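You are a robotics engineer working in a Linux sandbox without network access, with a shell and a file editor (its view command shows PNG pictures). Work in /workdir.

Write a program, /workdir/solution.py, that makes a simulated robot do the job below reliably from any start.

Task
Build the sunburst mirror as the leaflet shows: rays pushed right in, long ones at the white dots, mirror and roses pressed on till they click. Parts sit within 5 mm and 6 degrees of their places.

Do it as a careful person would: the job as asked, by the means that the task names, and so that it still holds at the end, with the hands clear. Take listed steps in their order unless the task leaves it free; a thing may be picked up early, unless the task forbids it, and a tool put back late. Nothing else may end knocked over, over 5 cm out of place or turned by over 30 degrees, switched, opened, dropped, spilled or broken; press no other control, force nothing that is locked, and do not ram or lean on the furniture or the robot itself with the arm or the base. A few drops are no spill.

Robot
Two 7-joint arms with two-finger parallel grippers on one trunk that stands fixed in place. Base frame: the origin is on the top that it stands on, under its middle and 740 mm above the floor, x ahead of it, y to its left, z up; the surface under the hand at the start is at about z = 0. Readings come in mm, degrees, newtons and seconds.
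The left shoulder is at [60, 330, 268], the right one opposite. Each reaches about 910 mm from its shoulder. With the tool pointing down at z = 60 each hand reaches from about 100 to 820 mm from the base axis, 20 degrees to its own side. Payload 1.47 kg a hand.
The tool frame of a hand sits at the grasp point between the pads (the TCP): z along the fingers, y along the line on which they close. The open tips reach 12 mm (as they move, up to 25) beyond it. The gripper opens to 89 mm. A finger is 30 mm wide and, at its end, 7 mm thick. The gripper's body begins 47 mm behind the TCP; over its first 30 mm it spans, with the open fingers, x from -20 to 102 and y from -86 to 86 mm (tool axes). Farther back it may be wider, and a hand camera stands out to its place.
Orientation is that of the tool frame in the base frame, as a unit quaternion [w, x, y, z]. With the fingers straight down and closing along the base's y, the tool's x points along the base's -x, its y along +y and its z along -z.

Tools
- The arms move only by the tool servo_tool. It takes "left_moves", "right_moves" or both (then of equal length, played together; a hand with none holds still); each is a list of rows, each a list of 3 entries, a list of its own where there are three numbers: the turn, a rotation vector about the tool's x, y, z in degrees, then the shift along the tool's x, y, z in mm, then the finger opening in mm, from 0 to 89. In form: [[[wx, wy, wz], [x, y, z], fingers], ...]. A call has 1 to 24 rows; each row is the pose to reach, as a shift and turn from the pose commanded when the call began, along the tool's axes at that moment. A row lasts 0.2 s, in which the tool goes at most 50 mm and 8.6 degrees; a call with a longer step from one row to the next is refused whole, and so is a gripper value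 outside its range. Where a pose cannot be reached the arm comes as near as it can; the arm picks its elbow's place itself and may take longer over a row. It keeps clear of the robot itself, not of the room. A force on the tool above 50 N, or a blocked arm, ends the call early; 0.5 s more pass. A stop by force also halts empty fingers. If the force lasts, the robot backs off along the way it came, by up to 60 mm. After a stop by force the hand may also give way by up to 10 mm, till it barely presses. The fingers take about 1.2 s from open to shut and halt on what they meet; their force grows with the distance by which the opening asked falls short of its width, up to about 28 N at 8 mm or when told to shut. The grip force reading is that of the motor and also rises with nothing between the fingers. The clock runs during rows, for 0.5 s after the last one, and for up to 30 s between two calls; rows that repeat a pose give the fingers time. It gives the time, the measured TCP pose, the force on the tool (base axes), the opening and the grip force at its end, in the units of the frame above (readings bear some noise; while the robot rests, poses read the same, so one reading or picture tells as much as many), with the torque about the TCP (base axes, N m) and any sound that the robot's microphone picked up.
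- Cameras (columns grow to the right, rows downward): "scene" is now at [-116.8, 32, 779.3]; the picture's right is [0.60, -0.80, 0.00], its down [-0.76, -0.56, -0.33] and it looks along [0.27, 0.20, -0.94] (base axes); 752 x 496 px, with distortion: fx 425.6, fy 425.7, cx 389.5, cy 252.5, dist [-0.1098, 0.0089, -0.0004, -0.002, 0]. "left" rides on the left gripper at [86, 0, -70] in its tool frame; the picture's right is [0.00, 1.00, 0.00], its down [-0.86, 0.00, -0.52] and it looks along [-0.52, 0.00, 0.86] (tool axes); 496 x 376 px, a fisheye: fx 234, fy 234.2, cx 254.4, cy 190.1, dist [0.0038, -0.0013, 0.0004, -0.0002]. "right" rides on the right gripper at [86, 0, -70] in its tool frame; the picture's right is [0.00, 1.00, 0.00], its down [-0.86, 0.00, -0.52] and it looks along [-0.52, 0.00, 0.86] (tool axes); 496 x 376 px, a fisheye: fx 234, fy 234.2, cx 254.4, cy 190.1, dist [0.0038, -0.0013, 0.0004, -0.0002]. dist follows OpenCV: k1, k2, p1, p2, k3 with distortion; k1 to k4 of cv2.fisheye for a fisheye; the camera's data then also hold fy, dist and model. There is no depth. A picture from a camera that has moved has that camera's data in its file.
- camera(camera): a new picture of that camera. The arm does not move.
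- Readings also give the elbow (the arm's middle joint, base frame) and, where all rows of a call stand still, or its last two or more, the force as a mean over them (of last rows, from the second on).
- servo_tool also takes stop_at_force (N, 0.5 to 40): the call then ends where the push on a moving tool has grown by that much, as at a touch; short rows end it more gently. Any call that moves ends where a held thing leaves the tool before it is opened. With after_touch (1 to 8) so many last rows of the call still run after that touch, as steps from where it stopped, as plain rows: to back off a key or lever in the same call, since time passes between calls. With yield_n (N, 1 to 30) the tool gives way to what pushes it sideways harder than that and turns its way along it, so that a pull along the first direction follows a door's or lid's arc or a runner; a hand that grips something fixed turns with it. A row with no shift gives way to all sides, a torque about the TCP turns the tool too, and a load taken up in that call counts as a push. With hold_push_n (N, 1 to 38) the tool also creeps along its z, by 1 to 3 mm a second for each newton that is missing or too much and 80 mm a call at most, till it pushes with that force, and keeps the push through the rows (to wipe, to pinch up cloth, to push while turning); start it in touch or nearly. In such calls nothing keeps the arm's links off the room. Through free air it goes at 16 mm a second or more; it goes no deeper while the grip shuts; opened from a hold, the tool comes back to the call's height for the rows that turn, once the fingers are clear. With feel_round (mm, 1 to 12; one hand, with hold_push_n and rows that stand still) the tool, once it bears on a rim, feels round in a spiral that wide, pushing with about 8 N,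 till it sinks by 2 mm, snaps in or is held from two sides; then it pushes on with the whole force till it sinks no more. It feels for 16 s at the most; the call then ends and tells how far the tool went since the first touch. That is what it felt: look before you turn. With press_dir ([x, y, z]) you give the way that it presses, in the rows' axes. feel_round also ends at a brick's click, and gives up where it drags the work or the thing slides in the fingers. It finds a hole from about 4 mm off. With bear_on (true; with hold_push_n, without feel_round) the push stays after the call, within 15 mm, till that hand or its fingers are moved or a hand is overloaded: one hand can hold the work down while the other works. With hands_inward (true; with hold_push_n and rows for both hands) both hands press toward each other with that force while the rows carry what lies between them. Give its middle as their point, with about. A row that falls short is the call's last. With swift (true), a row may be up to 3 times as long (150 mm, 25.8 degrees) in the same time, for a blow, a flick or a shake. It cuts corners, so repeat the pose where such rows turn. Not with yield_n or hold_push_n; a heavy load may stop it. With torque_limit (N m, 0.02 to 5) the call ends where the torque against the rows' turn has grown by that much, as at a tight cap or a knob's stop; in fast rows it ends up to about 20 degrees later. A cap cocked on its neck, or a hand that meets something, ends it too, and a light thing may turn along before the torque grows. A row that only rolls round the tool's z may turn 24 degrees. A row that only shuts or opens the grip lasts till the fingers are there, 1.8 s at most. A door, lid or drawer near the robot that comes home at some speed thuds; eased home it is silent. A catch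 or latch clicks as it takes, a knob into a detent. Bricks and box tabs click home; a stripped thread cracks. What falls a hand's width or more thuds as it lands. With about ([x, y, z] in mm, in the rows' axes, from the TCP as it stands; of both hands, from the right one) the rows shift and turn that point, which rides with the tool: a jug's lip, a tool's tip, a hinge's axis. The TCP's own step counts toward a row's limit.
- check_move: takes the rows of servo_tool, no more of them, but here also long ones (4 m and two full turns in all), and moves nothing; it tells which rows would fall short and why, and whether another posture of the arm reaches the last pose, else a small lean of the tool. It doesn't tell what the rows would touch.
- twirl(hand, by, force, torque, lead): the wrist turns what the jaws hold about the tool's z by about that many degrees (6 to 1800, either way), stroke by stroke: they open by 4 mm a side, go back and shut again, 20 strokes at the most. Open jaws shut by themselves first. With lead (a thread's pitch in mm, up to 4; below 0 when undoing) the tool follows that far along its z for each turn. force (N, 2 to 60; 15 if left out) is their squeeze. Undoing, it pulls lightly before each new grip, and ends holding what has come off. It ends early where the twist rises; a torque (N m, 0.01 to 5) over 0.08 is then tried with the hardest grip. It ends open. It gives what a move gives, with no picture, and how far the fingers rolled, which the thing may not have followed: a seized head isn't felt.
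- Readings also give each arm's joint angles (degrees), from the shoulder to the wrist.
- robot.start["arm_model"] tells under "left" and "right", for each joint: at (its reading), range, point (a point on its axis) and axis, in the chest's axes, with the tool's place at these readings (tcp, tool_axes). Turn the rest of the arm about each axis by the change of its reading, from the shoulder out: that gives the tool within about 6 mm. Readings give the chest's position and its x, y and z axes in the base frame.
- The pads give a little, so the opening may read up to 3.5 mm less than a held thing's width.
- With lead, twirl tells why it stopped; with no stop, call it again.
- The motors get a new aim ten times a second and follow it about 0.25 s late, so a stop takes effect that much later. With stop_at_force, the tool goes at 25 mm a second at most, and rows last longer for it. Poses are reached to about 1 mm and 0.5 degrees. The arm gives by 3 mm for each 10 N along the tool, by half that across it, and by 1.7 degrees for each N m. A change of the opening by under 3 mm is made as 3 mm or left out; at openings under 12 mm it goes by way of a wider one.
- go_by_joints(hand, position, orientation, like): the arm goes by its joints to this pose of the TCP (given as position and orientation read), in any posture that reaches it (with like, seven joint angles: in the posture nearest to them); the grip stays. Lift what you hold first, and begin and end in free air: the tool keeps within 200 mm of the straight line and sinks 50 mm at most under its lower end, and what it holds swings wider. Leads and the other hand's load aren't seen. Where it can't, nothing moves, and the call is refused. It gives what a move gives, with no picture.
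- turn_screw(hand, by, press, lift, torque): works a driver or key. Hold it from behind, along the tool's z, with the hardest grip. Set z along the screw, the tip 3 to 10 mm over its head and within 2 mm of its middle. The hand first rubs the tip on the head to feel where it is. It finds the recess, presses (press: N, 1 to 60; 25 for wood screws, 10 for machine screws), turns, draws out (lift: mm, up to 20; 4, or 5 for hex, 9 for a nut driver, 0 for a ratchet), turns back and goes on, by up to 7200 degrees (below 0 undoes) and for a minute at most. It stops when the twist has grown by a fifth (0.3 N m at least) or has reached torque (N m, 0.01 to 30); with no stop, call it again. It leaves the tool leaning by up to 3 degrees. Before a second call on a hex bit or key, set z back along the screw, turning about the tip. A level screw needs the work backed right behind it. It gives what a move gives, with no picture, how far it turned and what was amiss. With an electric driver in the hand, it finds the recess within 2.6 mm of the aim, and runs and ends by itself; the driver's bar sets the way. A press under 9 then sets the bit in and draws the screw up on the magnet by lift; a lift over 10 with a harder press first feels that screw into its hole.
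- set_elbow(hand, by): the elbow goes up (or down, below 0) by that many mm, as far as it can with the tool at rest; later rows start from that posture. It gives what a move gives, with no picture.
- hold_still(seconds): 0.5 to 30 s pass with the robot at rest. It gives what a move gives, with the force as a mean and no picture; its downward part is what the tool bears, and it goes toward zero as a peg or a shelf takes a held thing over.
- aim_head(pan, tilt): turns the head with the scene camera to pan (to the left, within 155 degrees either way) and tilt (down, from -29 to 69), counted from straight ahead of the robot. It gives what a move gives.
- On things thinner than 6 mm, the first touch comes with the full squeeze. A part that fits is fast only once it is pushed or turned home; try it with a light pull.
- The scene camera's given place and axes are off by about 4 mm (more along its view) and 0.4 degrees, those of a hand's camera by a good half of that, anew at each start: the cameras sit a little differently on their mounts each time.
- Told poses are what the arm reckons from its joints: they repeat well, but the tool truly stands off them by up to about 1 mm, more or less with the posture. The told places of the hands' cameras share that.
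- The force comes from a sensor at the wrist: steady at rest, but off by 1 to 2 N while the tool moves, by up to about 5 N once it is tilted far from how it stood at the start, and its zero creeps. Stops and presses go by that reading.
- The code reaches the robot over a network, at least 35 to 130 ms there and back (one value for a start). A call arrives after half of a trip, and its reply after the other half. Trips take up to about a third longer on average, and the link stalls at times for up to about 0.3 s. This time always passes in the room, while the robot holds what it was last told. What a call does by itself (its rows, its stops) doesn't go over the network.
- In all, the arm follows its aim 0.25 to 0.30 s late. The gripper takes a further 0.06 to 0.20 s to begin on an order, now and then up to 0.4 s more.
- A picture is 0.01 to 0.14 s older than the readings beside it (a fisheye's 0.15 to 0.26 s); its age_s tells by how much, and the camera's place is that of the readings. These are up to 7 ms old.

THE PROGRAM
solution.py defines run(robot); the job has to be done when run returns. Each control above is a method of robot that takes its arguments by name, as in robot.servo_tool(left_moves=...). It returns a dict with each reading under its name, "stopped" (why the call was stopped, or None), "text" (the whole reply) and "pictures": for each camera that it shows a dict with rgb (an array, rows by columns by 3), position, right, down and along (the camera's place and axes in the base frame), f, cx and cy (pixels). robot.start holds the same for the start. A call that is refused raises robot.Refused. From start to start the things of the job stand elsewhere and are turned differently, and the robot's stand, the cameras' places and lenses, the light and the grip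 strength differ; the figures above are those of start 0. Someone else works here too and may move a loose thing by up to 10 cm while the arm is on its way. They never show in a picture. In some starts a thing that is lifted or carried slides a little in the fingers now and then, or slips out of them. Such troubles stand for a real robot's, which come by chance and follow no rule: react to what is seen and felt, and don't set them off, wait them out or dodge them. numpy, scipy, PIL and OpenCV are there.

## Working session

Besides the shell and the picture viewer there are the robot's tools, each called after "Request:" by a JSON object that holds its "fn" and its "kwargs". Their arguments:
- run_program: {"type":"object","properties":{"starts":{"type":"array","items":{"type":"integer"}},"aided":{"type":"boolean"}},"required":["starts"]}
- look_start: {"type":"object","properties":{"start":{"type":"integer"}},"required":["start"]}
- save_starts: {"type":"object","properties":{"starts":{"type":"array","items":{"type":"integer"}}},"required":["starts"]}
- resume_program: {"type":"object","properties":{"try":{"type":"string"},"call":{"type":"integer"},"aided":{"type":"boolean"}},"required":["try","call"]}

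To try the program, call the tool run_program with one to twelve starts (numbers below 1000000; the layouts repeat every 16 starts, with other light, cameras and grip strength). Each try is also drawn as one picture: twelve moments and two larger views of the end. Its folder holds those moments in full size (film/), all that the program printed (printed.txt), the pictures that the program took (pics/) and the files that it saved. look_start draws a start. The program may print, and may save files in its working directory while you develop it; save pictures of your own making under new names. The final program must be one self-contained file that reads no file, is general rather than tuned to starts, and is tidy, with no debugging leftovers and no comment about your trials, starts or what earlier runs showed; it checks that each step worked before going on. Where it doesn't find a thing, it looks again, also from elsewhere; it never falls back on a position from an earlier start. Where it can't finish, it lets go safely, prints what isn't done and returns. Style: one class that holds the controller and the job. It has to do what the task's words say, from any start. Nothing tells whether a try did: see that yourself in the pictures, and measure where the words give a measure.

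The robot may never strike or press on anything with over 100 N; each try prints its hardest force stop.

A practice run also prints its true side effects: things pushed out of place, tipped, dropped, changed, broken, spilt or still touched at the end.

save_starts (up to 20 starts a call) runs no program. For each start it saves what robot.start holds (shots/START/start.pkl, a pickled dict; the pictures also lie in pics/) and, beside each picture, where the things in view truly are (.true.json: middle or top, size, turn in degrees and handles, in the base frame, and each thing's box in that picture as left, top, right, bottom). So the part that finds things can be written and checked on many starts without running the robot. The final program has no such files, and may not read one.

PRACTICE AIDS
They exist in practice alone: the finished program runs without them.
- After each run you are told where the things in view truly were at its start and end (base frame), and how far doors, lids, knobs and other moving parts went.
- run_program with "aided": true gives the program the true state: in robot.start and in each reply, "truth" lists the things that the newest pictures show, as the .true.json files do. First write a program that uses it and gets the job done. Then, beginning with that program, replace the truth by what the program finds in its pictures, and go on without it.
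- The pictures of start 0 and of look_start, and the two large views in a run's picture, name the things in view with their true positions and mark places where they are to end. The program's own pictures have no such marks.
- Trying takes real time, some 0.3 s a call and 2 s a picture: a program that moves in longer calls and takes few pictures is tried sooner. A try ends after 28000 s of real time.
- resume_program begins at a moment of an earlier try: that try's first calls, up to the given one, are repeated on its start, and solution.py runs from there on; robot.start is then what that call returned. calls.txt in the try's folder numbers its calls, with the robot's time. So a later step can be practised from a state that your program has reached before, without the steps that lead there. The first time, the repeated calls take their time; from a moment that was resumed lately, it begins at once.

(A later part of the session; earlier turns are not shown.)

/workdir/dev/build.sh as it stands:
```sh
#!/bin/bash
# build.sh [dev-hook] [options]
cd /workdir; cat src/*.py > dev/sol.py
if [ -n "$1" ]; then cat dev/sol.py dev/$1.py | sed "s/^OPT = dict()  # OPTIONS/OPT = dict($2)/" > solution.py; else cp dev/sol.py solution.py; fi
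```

```bash
cd /workdir; sed -n 480,912p src/30_class.py
```

```text
                continue
            site = min(fine, key=lambda site: site.guess)
            tried.append(site)
            for place, ground in zip(self.places, site.grounds):
                cost = ground + self.lane_cost(self.seated(place, site), site, slabs) if ground < BLOCKED else ground
                site.cost += min(cost, BLOCKED)
                site.lanes += [place.angle] if cost < BLOCKED else []
            site.cost += site.turning * (len(site.lanes) < 12)
            if {angle % 60 for angle in site.lanes} == {0, 30}:
                good.append(site)
            if len(good) == 8 or len(tried) == 40:
                break
        pegs = [Record(kind="mirror", angle=0)] + [Record(kind="rose", angle=angle) for angle in range(0, 360, 60)]
        for site in sorted(good, key=lambda site: site.cost):
            if all(self.plan_grasps(self.seated(peg, site), slabs, hub=site) for peg in pegs):
                return site
        raise RuntimeError("there is no room to build")

    def lane_cost(self, seat, site, slabs):
        """How awkward it is for the arms to bring a ray to this seat and push it in."""
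        plans = self.plan_grasps(seat, slabs, hub=site).values()
        return min((plan.cost + self.relay_cost(plan.hand, seat.kind) for plan in plans), default=np.inf)

    def is_open(self, place, yaw):
        """Whether this place can be worked on when the hub stands on its site at this yaw."""
        return place.kind in ROUND or (place.angle + 60 * round((yaw - self.site.yaw) / 60)) % 360 in self.site.lanes

    def relay_cost(self, hand, kind):
        """What it adds that the other hand has to pass this one the parts of a kind."""
        far = [norm((middle_of(part) - SHOULDER[hand])[:2]) > 690 for part in self.loose if part.kind == kind]
        return 14 * np.mean(far) if far else 0

    # ------------------------------------------------------------ taking and putting down

    def reach_down(self, hand, position, axes):
        """Lowers the open fingers to a grasp, feeling for anything in their way."""
        self.move(hand, position + 12 * UP - 20 * axes[:, 2], axes=axes, pace=15)
        if self.move(hand, position + 12 * UP, position + 2 * UP, pace=5, stop_at_force=6):
            raise RuntimeError("the fingers met something on their way down")
        self.move(hand, position, axes=axes)

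    def take(self, part, plan):
        """Looks at a loose part from just above and picks it up. Gives False if the plan has gone stale."""
        hand, shape = plan.hand, KIT[part.kind]
        self.set_fingers(hand, max(shape.opening, 44))
        self.travel(hand, plan.joints)
        if self.see_part(self.look(hand), part) > 9 or not grasp_pose(part, plan.style):
            return False
        position, axes = grasp_pose(part, plan.style)
        self.opening[hand] = shape.opening
        self.reach_down(hand, position, axes)
        self.set_fingers(hand, shape.closing)
        if not self.grips(hand) or abs(self.width(hand) - shape.width) > 2.5 + 0.06 * shape.width:
            raise RuntimeError(f"the fingers missed a part ({part.kind})")
        position, axes = self.position(hand), self.axes(hand)
        balls = np.vstack([part_balls(each) for each in [part] + self.fitted() * (part is self.hub)])
        balls[:, :3] = (balls[:, :3] - position) @ axes
        self.held = Record(hand=hand, part=part, style=plan.style, balls=balls, axes=axes,
                           at=(part.at - position) @ axes * (1, 0, 1))
        self.loose = [other for other in self.loose if other is not part]
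        self.move(hand, position + 12 * UP, position + 12 * UP - 62 * axes[:, 2], pace=16)
        return True

    def let_go(self, hand):
        """Opens the fingers just clear of what they hold and lifts them away."""
        self.held = None
        self.set_fingers(hand, min(max(self.width(hand), 8) + 10, 89))
        self.rise(hand)

    def rise(self, hand):
        position = self.position(hand) - 12 * self.axes(hand)[:, 2]
        self.move(hand, position, at_height(position, max(position[2], SAFE_Z + 50)), pace=18)

    def plan_laying(self, laid, turned):
        """A plan to lay the held part down like this, turned so far about the vertical since it was taken."""
        held = self.held
        axes = turn(2, turned) @ held.axes
        if laid.kind in RAYS:
            axes = grasp_pose(laid, Record(spin=held.style.spin, pitch=0, roll=0, slide=0))[1]
            axes = axes @ turn(0, held.style.roll) @ turn(1, held.style.pitch)
        position, opening = laid.at - axes @ held.at, KIT[laid.kind].width + 10
        fingers = finger_balls(opening - 10)
        position = position + max(0.5, 1.5 - (position[2] + fingers[:, :3] @ axes[2] - fingers[:, 3]).min()) * UP
        return self.plan_reach(held.hand, [position, position + 76 * UP], axes, arm_balls(held.hand, opening, held.balls),
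                               wrist_side(self.joints(held.hand)))

    def lay(self, laid, plan):
        part = self.held.part
        self.travel(plan.hand, plan.joints)
        self.move(plan.hand, plan.path[0] + 30 * UP, axes=plan.axes)
        if not self.move(plan.hand, plan.path[0] + 2 * UP, pace=5, stop_at_force=5):
            self.move(plan.hand, plan.path[0], axes=plan.axes)
        vars(part).update(vars(laid))
        if part is not self.hub:
            self.loose.append(part)
        self.let_go(plan.hand)

    def lay_aside(self, takers):
        """Lays the held part on a free spot, off the star's ground, where one of these hands can take it."""
        part, giver = self.held.part, self.held.hand
        slabs = self.slabs(without=part)
        room = self.free_room(slabs + ([] if part is self.hub else self.working_ground()))
        spots = self.scene.table.grid[::4, ::4].reshape(-1, 3)
        spots = spots[(room(spots) > 28) & (table_inset(self.scene.table, spots) > 50)]
        turns = self.random.uniform(-180, 180, len(spots))
        balls = part_balls(part)
        points = spots[:, None] + (balls[:, :3] - middle_of(part)) @ turn(2, turns).transpose(0, 2, 1)
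        spare = (np.minimum(room(points), table_inset(self.scene.table, points) - 10) - balls[:, 3]).min(1)
        cost = 60 * np.exp(-spare / 15) + self.awkwardness(giver, spots) + 0.01 * norm(spots - self.site.at)
        cost += np.min([self.awkwardness(hand, spots) for hand in takers], 0) + 0.01 * norm(spots - self.position(giver))
        options = []
        for i in [i for i in np.argsort(cost) if spare[i] > 12][:80]:
            if part.kind in RAYS:
                ray = RAYS[part.kind]
                axis = heading(yaw_of(part.axis) + turns[i]) + (ray.head_radius - ROD_RADIUS) / ray.head_at * UP
                laid = Record(kind=part.kind, at=at_height(spots[i] - axis * ray.length / 2, ROD_RADIUS), axis=axis / norm(axis))
            else:
                laid = Record(kind=part.kind, at=spots[i], yaw=part.yaw + turns[i])
            plan = self.plan_laying(laid, turns[i])
            retakes = plan and self.plan_grasps(laid, slabs, takers)
            if retakes:
                options.append((cost[i] + plan.cost + min(retake.cost for retake in retakes.values()), laid, plan))
            if len(options) == 6:
                break
        if not options:
            raise RuntimeError(f"there is no spot to lay a part ({part.kind}) down")
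        self.lay(*min(options, key=lambda option: option[0])[1:])

    def pass_on(self, part, takers):
        """Takes a part in whatever way it can be had and lays it where one of these hands takes it well."""
        for _ in range(4):
            plans = self.plan_grasps(part, self.slabs(without=part), plain=False)
            if not plans:
                break
            if self.take(part, min(plans.values(), key=lambda plan: plan.cost)):
                return self.lay_aside(takers)
        raise RuntimeError(f"a part ({part.kind}) is out of reach")

    def fetch(self, parts, goals):
        """Gets one of these parts into a hand in a way that suits one of the goal plans, which it returns."""
        if not goals:
            raise RuntimeError(f"the place for a part ({parts[0].kind}) is out of reach")
        easiest = min(goals.values(), key=lambda goal: goal.cost)
        parts = sorted(parts, key=lambda part: self.awkwardness(easiest.hand, middle_of(part))
                       + 0.02 * norm(middle_of(part) - self.site.at))
        part = next((part for part in parts[:-1] if self.plan_grasps(part, self.slabs(without=part), plain=False)), parts[-1])
        passed = False
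        for _ in range(6):
            plans = self.plan_grasps(part, self.slabs(without=part), {hand for hand, _ in goals})
            costs = {key: plans[key].cost + goals[key].cost for key in plans if key in goals}
            key = min(costs, key=costs.get, default=None)
            if key is None or not passed and costs[key] > easiest.cost + 75:
                self.pass_on(part, [easiest.hand])
                passed = True
            elif self.take(part, plans[key]):
                goal = goals[key]
                plan = self.plan_reach(goal.hand, goal.path, goal.axes, goal.balls, wrist_side(self.joints(goal.hand)))
                if plan:
                    return Record(**vars(plan), style=goal.style)
                self.lay_aside([easiest.hand])
        raise RuntimeError(f"a part ({part.kind}) could not be taken")

    def set_hub(self, places):
        """Carries the hub, with any rays in it, onto its site, turned so that most of these places are open."""
        self.fetch([self.hub], self.plan_grasps(self.site, self.slabs(without=self.hub)))
        options = []
        for yaw in self.site.yaw + np.arange(0, 360, 60):
            laid = Record(kind="hub", at=self.site.at, yaw=yaw)
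            plan = self.plan_laying(laid, yaw - self.hub.yaw)
            if plan:
                options.append((plan.cost - 200 * sum(self.is_open(place, yaw) for place in places), laid, plan))
        if not options:
            raise RuntimeError("the hub's site is out of reach")
        self.lay(*min(options, key=lambda option: option[0])[1:])
        self.inspect([place for place in self.places if place.filled or place.kind == "mirror"])

    # ------------------------------------------------------------ fitting

    def touch_down(self, hand, expected, free):
        """Lowers the tool till what it holds touches, and tells how far above the expected place that is."""
        for height in np.arange(2.5, -5, -0.9):
            push = (self.feel(hand, expected + height * UP) - free)[2]
            if push > 0.6:
                return self.position(hand)[2] + GRIP_GIVE * push - expected[2]
        return -np.inf

    def insert_ray(self, place, hand, axes):
        """Feels for the hub's top with the held ray's tip, which gives the hole's height, and pushes the ray in."""
        seat = self.seated(place)
        home = seat.at - axes @ self.held.at
        on_top = home + (HOLE_DEPTH - 7) * seat.axis + (HUB_TOP + ROD_RADIUS - HOLE_Z) * UP
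        self.move(hand, on_top + 55 * UP, on_top + 10 * UP, axes=axes, pace=16, rest=4)
        free = self.force(hand)
        error = self.touch_down(hand, on_top, free)
        if abs(error) > 3.5:
            return False
        mouth, on_top = home + error * UP + LANE * seat.axis, on_top + (error + 4) * UP
        over_mouth = at_height(mouth, on_top[2])
        self.move(hand, on_top, on_top, over_mouth, over_mouth, over_mouth, mouth, pace=6)
        self.move(hand, mouth - (LANE - HOLE_DEPTH + ENTRY) * seat.axis, pace=2, rest=3)
        place.filled, place.gap, self.held = True, HOLE_DEPTH - ENTRY, None
        self.slide_in(place, hand, free)
        return True

    def square_up(self, hand, seat):
        """Rolls a gripped ray that has its tip in the hub, a little at a time, till its flats face the fingers."""
        position, axes = self.aim[hand], self.axes(hand)
        for _ in range(3):
            if self.width(hand) < FLATS:
                break
            for opening, roll in ((18, -8), (0, 8), (18, 0)):
                rolled = Rotation.from_rotvec(roll * seat.axis, degrees=True).as_matrix()
                self.set_fingers(hand, opening)
                self.move(hand, seat.at + rolled @ (position - seat.at), axes=rolled @ axes)
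            self.set_fingers(hand, 0)

    def slide_in(self, place, hand, free):
        """Slides a gripped ray to the bottom of its hole. It bears down a little, or the hub would slide along."""
        seat = self.seated(place)
        self.square_up(hand, seat)
        for _ in range(5):
            load = (self.force(hand) - free)[2]
            if 0.3 < load < 2.0:
                break
            self.feel(hand, self.aim[hand] + np.clip(0.45 * (load - 1.1), -1, 1) * UP)
        self.move(hand, self.aim[hand] - (place.gap + OVERSHOOT) * seat.axis, pace=1.5, rest=3)
        self.let_go(hand)
        self.inspect([place])

    def push_in(self, place):
        """Grips a ray that sits in its hole but is not right in, or askew, and slides it home."""
        self.inspect([place])
        if place.home or not place.filled:
            return
        ray = self.seated(place)
        slabs = [slab for slab in self.slabs(without=self.hub) if slab_distance(outline(ray), slab[1]) > 0]
        plan = min(self.plan_grasps(ray, slabs, hub=self.hub).values(), key=lambda plan: plan.cost, default=None)
        if not plan:
            raise RuntimeError(f"the place for a part ({place.kind}) is out of reach")
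        self.set_fingers(plan.hand, RAYS[place.kind].opening)
        self.travel(plan.hand, plan.joints)
        if self.see_hub(self.look(plan.hand)) > 12:
            raise RuntimeError("the hub has moved")
        position, axes = grasp_pose(self.seated(place), plan.style)
        self.reach_down(plan.hand, position + place.gap * ray.axis, axes)
        free = self.feel(plan.hand, self.aim[plan.hand])
        self.set_fingers(plan.hand, 0)
        place.gap -= OVERSHOOT
        self.slide_in(place, plan.hand, free)

    def press(self, hand, lowest, hardest):
        """Presses down till a click, a height or a force, giving way sideways so that the hub stays put."""
        free, force, self.clicked = self.force(hand), np.zeros(3), False
        for _ in range(45):
            if self.clicked or self.position(hand)[2] < lowest or force[2] > hardest(self.position(hand)[2]):
                break
            force = self.feel(hand, self.aim[hand] + at_height(ARM_GIVE * force * (force[2] > 1.5), -2.0)) - free
        return self.clicked

    def press_on(self, place, hand, axes):
        """Sets the held mirror or rose on its peg and presses it down."""
        home = self.seated(place).at - axes @ self.held.at
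        self.move(hand, home + 55 * UP, home + 14 * UP, axes=axes, pace=14, rest=4)
        place.home = self.press(hand, home[2] - 3, lambda z: 30 if z < home[2] + 5 else 6)
        place.filled = place.home or self.position(hand)[2] < home[2] + 5
        self.ease_off(hand)
        if not place.filled:
            return False
        self.let_go(hand)
        self.inspect([place])
        return True

    def ease_off(self, hand):
        """Takes the force off the tool without moving what it bears on."""
        for _ in range(5):
            if self.force(hand)[2] > 2.5:
                self.feel(hand, self.aim[hand] + self.force(hand) * (ARM_GIVE, ARM_GIVE, 0.4))

    def fit(self, place):
        """Fetches a part for this place of the hub and fits it, or lays it down if it sits badly in the fingers."""
        parts = [part for part in self.loose if part.kind == place.kind]
        if not parts:
            raise RuntimeError(f"a part ({place.kind}) was not found")
        goal = self.fetch(parts, self.plan_grasps(self.seated(place), self.slabs(without=self.hub), hub=self.hub))
        self.travel(goal.hand, goal.joints)
        view = self.look(goal.hand)
        if self.see_hub(view) > 12:
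            raise RuntimeError("the hub has moved")
        axes = grasp_pose(self.seated(place), goal.style)[1]
        if not (self.sits_well(view) and (self.insert_ray if place.kind in RAYS else self.press_on)(place, goal.hand, axes)):
            self.rise(goal.hand)
            self.lay_aside([goal.hand])

    def sits_well(self, view):
        """Notes how far the held part has slid in the fingers, and tells whether it can be fitted so."""
        held, axes = self.held, self.axes(self.held.hand)
        if held.part.kind in ROUND:
            return True
        along = held.part.axis @ held.axes * (1, 0, 1)
        ray = Record(kind=held.part.kind, at=self.position(held.hand) + axes @ held.at, axis=axes @ along)
        slid = head_shift(view, ray) if held.style.spin else tip_shift(view, ray)
        if slid is not None:
            held.at += slid * along
        return slid is not None and abs(slid) < 12

    def press_home(self, place):
        """Presses from above on a mirror or rose that sits on its peg but hasn't clicked."""
        part, shape = self.seated(place), ROUND[place.kind]
        plan = min(self.plan_grasps(part, []).values(), key=lambda plan: plan.cost, default=None)
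        if not plan:
            raise RuntimeError(f"the place for a part ({place.kind}) is out of reach")
        hand, top = plan.hand, part.at + (shape.height + FINGER_TIP) * UP
        self.set_fingers(hand, shape.pressing)
        self.travel(hand, plan.joints)
        self.move(hand, top + 12 * UP, axes=plan.axes, pace=14, rest=4)
        place.home = self.press(hand, top[2] - 6, lambda z: shape.hardest) or self.position(hand)[2] < top[2] + 1
        self.ease_off(hand)
        self.rise(hand)
        self.inspect([place])

    def inspect(self, places):
        """Looks from above at these places of the hub, and at all filled ones if it has moved: what sits there, and how?"""
        seen = []
        while places:
            first = places[0]
            yaw, out = self.hub.yaw + first.angle, {"long": 70, "short": 50}.get(first.kind, 0)
            view = self.view_from_above(self.hub.at + out * heading(yaw), 300, tuple(self.mounts) or HANDS, yaw, (-0.2, 0, 0.98))
            if not view:
                raise RuntimeError("the hub can't be looked at")
            if self.see_hub(view) > 4:
                places = places + [place for place in self.places if place.filled]
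            roses = [place for place in self.places if place.kind == "rose"]
            if not any(place.filled for place in roses):
                for place, angle in zip(roses, peg_angles(view, self.hub)):
                    place.angle = angle
            for place in self.places:
                seat = self.seated(place)
                far_end = seat.at + RAYS[place.kind].length * seat.axis if place.kind in RAYS else seat.at
                if place is first or place not in seen and in_clear_view(view, far_end):
                    self.judge(place, measure_fit(view, seat) if place.kind in self.stages_begun else None)
                    seen.append(place)
            places = [place for place in places if place not in seen]

    def judge(self, place, fit):
        """Notes whether a place is filled and its part home. A mirror or rose is home once it has clicked."""
        place.filled, place.gap = bool(fit), fit[0] if fit else 0.0
        most = WORST_FIT if place.home else GOOD_FIT
        place.home = place.filled and (np.hypot(max(fit[0], 0), fit[1]) < most if place.kind in RAYS else place.home)

    # ------------------------------------------------------------ the job

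    def free_hands(self):
        """Brings both hands up, with whatever they hold laid down."""
        for hand in HANDS:
            if self.held and self.held.hand == hand:
                self.rise(hand)
                try:
                    self.lay_aside(HANDS)
                except RuntimeError:
                    if self.held:
                        self.move(hand, at_height(self.position(hand), FINGER_TIP), pace=5, stop_at_force=5)
                    self.let_go(hand)
            elif self.position(hand)[2] < SAFE_Z + 25:
                self.let_go(hand)

    def strays(self):
        """The loose parts that lie in the way of the work."""
        ground = self.working_ground()
        return [part for part, balls in zip(self.loose, map(part_balls, self.loose))
                if (slab_distance(ground, balls[:, :3]) - balls[:, 3]).min() < 5 and not self.is_racked(part)]

    def work(self):
        """Does the next step of the job. Gives False when none is left."""
        stage = self.stage()
        todo = [place for place in self.places if place.kind == stage and not place.home]
        ready = [place for place in todo if self.is_open(place, self.hub.yaw)]
        begun = [place for place in ready if place.filled]
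        near = [hand for hand in self.uncalibrated if norm((self.hub.at - SHOULDER[hand])[:2]) < 620]
        movable = stage in RAYS and all(part.kind in RAYS for part in self.fitted())
        if near:
            self.calibrate(near[0])
        elif begun:
            (self.push_in if stage in RAYS else self.press_home)(max(begun, key=lambda place: place.gap))
        elif movable and self.strays():
            self.pass_on(self.strays()[0], [min(HANDS, key=lambda hand: self.awkwardness(hand, self.site.at))])
        elif movable and (hub_shift(self.hub, self.site) > 10 or not ready):
            self.set_hub(todo)
        elif stage not in self.stages_begun:
            self.inspect([place for place in self.places if place.filled])
            self.stages_begun.append(self.stage())
        elif ready:
            self.fit(ready[0])
        else:
            return False
        return True

    def stage(self):
        return next((place.kind for place in self.places if not place.home), "done")

    def build(self):
        """Works till the job is done or stops getting on; after any trouble the table is surveyed anew."""
        troubled, troubles, most_home, patience = True, 0, 0, PATIENCE
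        for _ in range(MOST_STEPS):
            try:
                if troubled:
                    self.free_hands()
                    self.explore()
                    troubled = False
                if not self.work():
                    break
            except (RuntimeError, self.robot.Refused) as trouble:
                print(f"Looking again: {trouble}.")
                troubled, troubles = True, troubles + 1
            home = sum(place.home for place in self.places)
            most_home, patience = max(home, most_home), PATIENCE if home > most_home else patience - 1
            if not patience or troubles > MOST_TROUBLES:
                break
        self.finish()

    def finish(self):
        """Lets go, takes the hands away and says what is left undone."""
        try:
            self.free_hands()
            for hand in sorted(HANDS, key=lambda hand: self.position(hand)[2]):
                self.travel(hand, PARKED)
        except (RuntimeError, self.robot.Refused) as trouble:
            print(f"The arms are not parked: {trouble}.")
        undone = [f"{place.kind} at {place.angle} degrees" for place in self.places if not place.home]
        print(f"Not fitted: {', '.join(undone)}." if undone else "The sunburst mirror is built.")


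def run(robot):
    SunburstBuilder(robot).build()
```

```bash
cd /workdir; cat dev/hook.py; cat dev/lg.sh; cat dev/mockall.sh
```

```text
# ======== dev hook
import pickle, traceback, time, os, sys
np.set_printoptions(precision=1, suppress=True, linewidth=220)
KN = {'hub': 'hub', 'long': 'long rosebud', 'short': 'short pearl', 'mirror': 'mirror', 'rose': 'paper rose'}
OPT = dict()  # OPTIONS
T0 = time.time()
class Proxy:
    def __init__(s, r): s.r = r; s.start = r.start; s.Refused = r.Refused; s.n = OPT.get('call', 0); s.truth = r.start.get('truth'); s.f = open('log.txt', 'w'); s.b = None; s.last = None; s.all = []
    def log(s, *a): print(f"{s.n:4d} {s.b.state['t']:6.1f}", *a, file=s.f, flush=True)
    def near(s, kind, at):
        c = [t for t in s.truth or [] if KN[kind] in t['name'] and 'rack' not in t['name']]
        t = min(c, key=lambda t: norm(np.array(t['centre']) - at), default=None)
        return t if t and norm((np.array(t['centre']) - at)[:2]) < 30 else None
    def __getattr__(s, name):
        def f(**k):
            s.n += 1; b = s.b
            if time.time() - T0 > OPT.get('cap', 2100): raise TimeoutError('cap')
            try: o = getattr(s.r, name)(**k)
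            except s.Refused as e: s.log('REFUSED', name, e, k.get('like'), b.joints(k.get('hand', 'left'))); raise
            if o.get('truth'): s.truth = o['truth']
            s.all.append((s.n, name, {a: v for a, v in o.items() if a not in ('pictures', 'text')}))
            ex = [l for l in o['text'].splitlines() if l.startswith('heard') or 'reach' in l or 'would' in l]
            if o['stopped'] or ex: s.log('!!', name, str(o['stopped'])[:110], [l[:200] for l in ex])
            if name == 'go_by_joints' and np.abs(np.array(o[k['hand'] + '_joint angles']) - k['like']).max() > 10: s.log('!! posture', np.array(k['like']), o[k['hand'] + '_joint angles'])
            if b.held and name != 'camera' and s.truth:
                h = b.held; p = np.array(o[h.hand + '_position']); R = Rotation.from_quat(np.roll(o[h.hand + '_orientation'], -1)).as_matrix()
                m = h.at + (middle_of(h.part) - h.part.at + UP * {'hub': 16.5, 'mirror': 5.5, 'rose': 14.7}.get(h.part.kind, 0)) @ h.axes
                t = s.near(h.part.kind, p + R @ m)
                if t:
                    d = (t['centre'] - p) @ R - m
                    if s.last is None or s.last[0] is not h or norm(d - s.last[1]) > 1.8: s.last = (h, d); s.log('   inhand', h.part.kind, d, 'tilt', t['tilt'], 'w', o[h.hand + '_grip_width'], o[h.hand + '_grip_force'])
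            return o
        return f
class Dev(SunburstBuilder):
    def log(b, *a): b.robot.log(*a)
    def err(b, part):
        t = b.robot.near(part.kind, middle_of(part))
        return '' if not t else f"err {(middle_of(part) - t['centre'])[:2]} {wrap((yaw_of(part.axis) if part.kind in RAYS else part.yaw) - t['yaw'], 120):.1f} z{t['centre'][2]} tilt{t['tilt']}"
    def see_hub(b, v):
        m = super().see_hub(v); h = measure_hub(v, b.scene, 0)
        b.log('  hub', b.hub.at[:2], round(b.hub.yaw, 2), f'moved {m:.1f} n{len(h.angles)} sc{h.scale:.3f} mf{h.misfit:.2f}', b.err(b.hub)); return m
    def see_part(b, v, p):
        m = super().see_part(v, p)
        if p.kind != 'hub': b.log('  part', p.kind, middle_of(p), f"moved {m:.1f} mf{getattr(p, 'misfit', 0):.1f}", b.err(p))
        return m
    def calibrate(b, h): super().calibrate(h); b.log('calib', h, h in b.mounts and np.round(b.mounts[h], 2).tolist())
    def explore(b):
        b.log('explore'); super().explore(); s = b.scene
        b.log('scene', s.table.centre, s.table.half, s.leaflet.foot, round(s.leaflet.yaw), s.tall, list(s.racks), ''.join(p.kind[0] for p in b.loose))
        pickle.dump((s.table, s.leaflet, s.tall, [b.hub] + b.loose), open(f'world{b.robot.n}.pkl', 'wb')); b.world = b.robot.n
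    def take(b, p, plan): b.log(' take', p.kind, plan.hand, middle_of(p), [getattr(plan.style, a) for a in ('spin', 'pitch', 'roll', 'slide')], round(plan.cost)); return super().take(p, plan)
    def lay(b, l, plan): b.log(' lay', l.kind, plan.hand, middle_of(l), round(plan.cost)); return super().lay(l, plan)
    def feel(b, h, s):
        f = super().feel(h, s); b.log('      feel', b.position(h), b.position(h) - s, np.round(f @ b.axes(h), 2).tolist()); return f
    def set_fingers(b, h, g):
        super().set_fingers(h, g)
        if 0 < g < 11 or g == 28: b.log('      grip', round(g, 2), b.width(h), b.state[h + '_grip_force'])
    def touch_down(b, *a): r = super().touch_down(*a); b.log('  touch', round(r, 2)); return r
    def sits_well(b, v): a = b.held.at.copy(); r = super().sits_well(v); b.log('  sits', b.held.part.kind, b.held.style.spin, r, a, b.held.at - a); return r
    def judge(b, p, f): super().judge(p, f); p.aside = f[1] if f else 0
    def square_up(b, h, s): w = b.width(h); super().square_up(h, s); w > FLATS and b.log('  SQUARE', w, b.width(h))
    def let_go(b, h): b.log('      feel-end', np.round(b.force(h) @ b.axes(h), 2).tolist()); super().let_go(h)
    def fit(b, p): b.log('FIT', p.kind, p.angle); return super().fit(p)
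    def push_in(b, p): b.log('PUSH', p.kind, p.angle, round(p.gap, 1)); return super().push_in(p)
    def press_home(b, p): b.log('PRESS', p.kind, p.angle); return super().press_home(p)
    def choose_site(b): s = super().choose_site(); b.log('site', s.at, s.yaw, round(s.cost), s.lanes); return s
    def inspect(b, places):
        super().inspect(places); o = []; H = b.robot.near('hub', b.hub.at)
        for p in b.places:
            t = b.robot.near(p.kind, middle_of(b.seated(p)))
            if p.filled or any(p is q for q in places): o.append(f"{p.kind[0]}{p.angle}:{f'{p.gap:.1f}' + (f'/{p.aside:.0f}' if abs(p.aside) > 1.5 else '') if p.filled else 'EMPTY'}" + (f"({norm((np.array(t['centre']) - H['centre'])[:2]) - norm((middle_of(b.seated(p)) - b.hub.at)[:2]):.1f},{t['centre'][2]:.0f})" if t and H else ''))
        b.log('  inspect', *o)
    def work(b):
        pickle.dump({k: v for k, v in vars(b).items() if k not in ('robot', 'state', 'scene')} | dict(racks=b.scene.racks), open(f'state{b.robot.n}.pkl', 'wb'))
        if sum(p.home for p in b.places) >= OPT.get('upto', 99): return False
        try: return super().work()
        except (RuntimeError, b.robot.Refused) as e:
            b.log('TROUBLE', e); OPT['troubles'] = OPT.get('troubles', 99) - 1
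            if OPT['troubles'] < 0: return False
            raise
def run(robot):
    p = Proxy(robot); b = p.b = Dev(p); t = time.time()
    if 'call' in OPT:
        d = pickle.load(open(f"/workdir/runs/{OPT['run']}/state{OPT['call']}.pkl", 'rb')); w = pickle.load(open(f"/workdir/runs/{OPT['run']}/world{d['world']}.pkl", 'rb'))
        b.scene = Record(table=w[0], leaflet=w[1], tall=w[2], racks=d.pop('racks')); vars(b).update(d); pickle.dump(w, open(f'world{b.world}.pkl', 'wb'))
        b.explore = lambda: vars(b).pop('explore')
    try: b.build()
    except Exception: traceback.print_exc(limit=-3, file=sys.stdout)
    pickle.dump(p.all, open('replies.pkl', 'wb'))
    print('calls', p.n, 'real', round(time.time() - t), 'cpu', round(time.process_time()))
#!/bin/bash
# lg.sh run from to [grep -v pattern]
awk -v a=$2 -v b=$3 '$1>=a && $1<=b' /workdir/runs/$1/log.txt | grep -av -E "${4:-ZZZ}" | cut -c1-4,12-230 | sed 's/feel \[[^]]*\]/feel/; s/  */ /g; s/\[ /[/g; s/ \]/]/g; s/ z16.0 tilt0//'
#!/bin/bash
cd /workdir; export OMP_NUM_THREADS=1 OPENBLAS_NUM_THREADS=1
L=${@:-$(seq 0 15)}
echo $L | tr ' ' '\n' | xargs -P2 -I{} sh -c 'python3 dev/mock.py {} > /tmp/mock{}.txt 2>&1'
for i in $L; do uniq /tmp/mock$i.txt | tail -n 4 | sed "s/  */ /g; s/\. / /g; s/\.\]/]/g; s/\[ /[/g; s/array//; s/'//g; s/aside_//g; s/ at \([0-9]*\) degrees/\1/g" | cut -c1-260; done
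```

```bash
cd /workdir; cp -r src src_021; dev/build.sh hook "troubles=4,cap=2400"; python3 -c "import ast;ast.parse(open('solution.py').read())"
```

```text
(no output)
```

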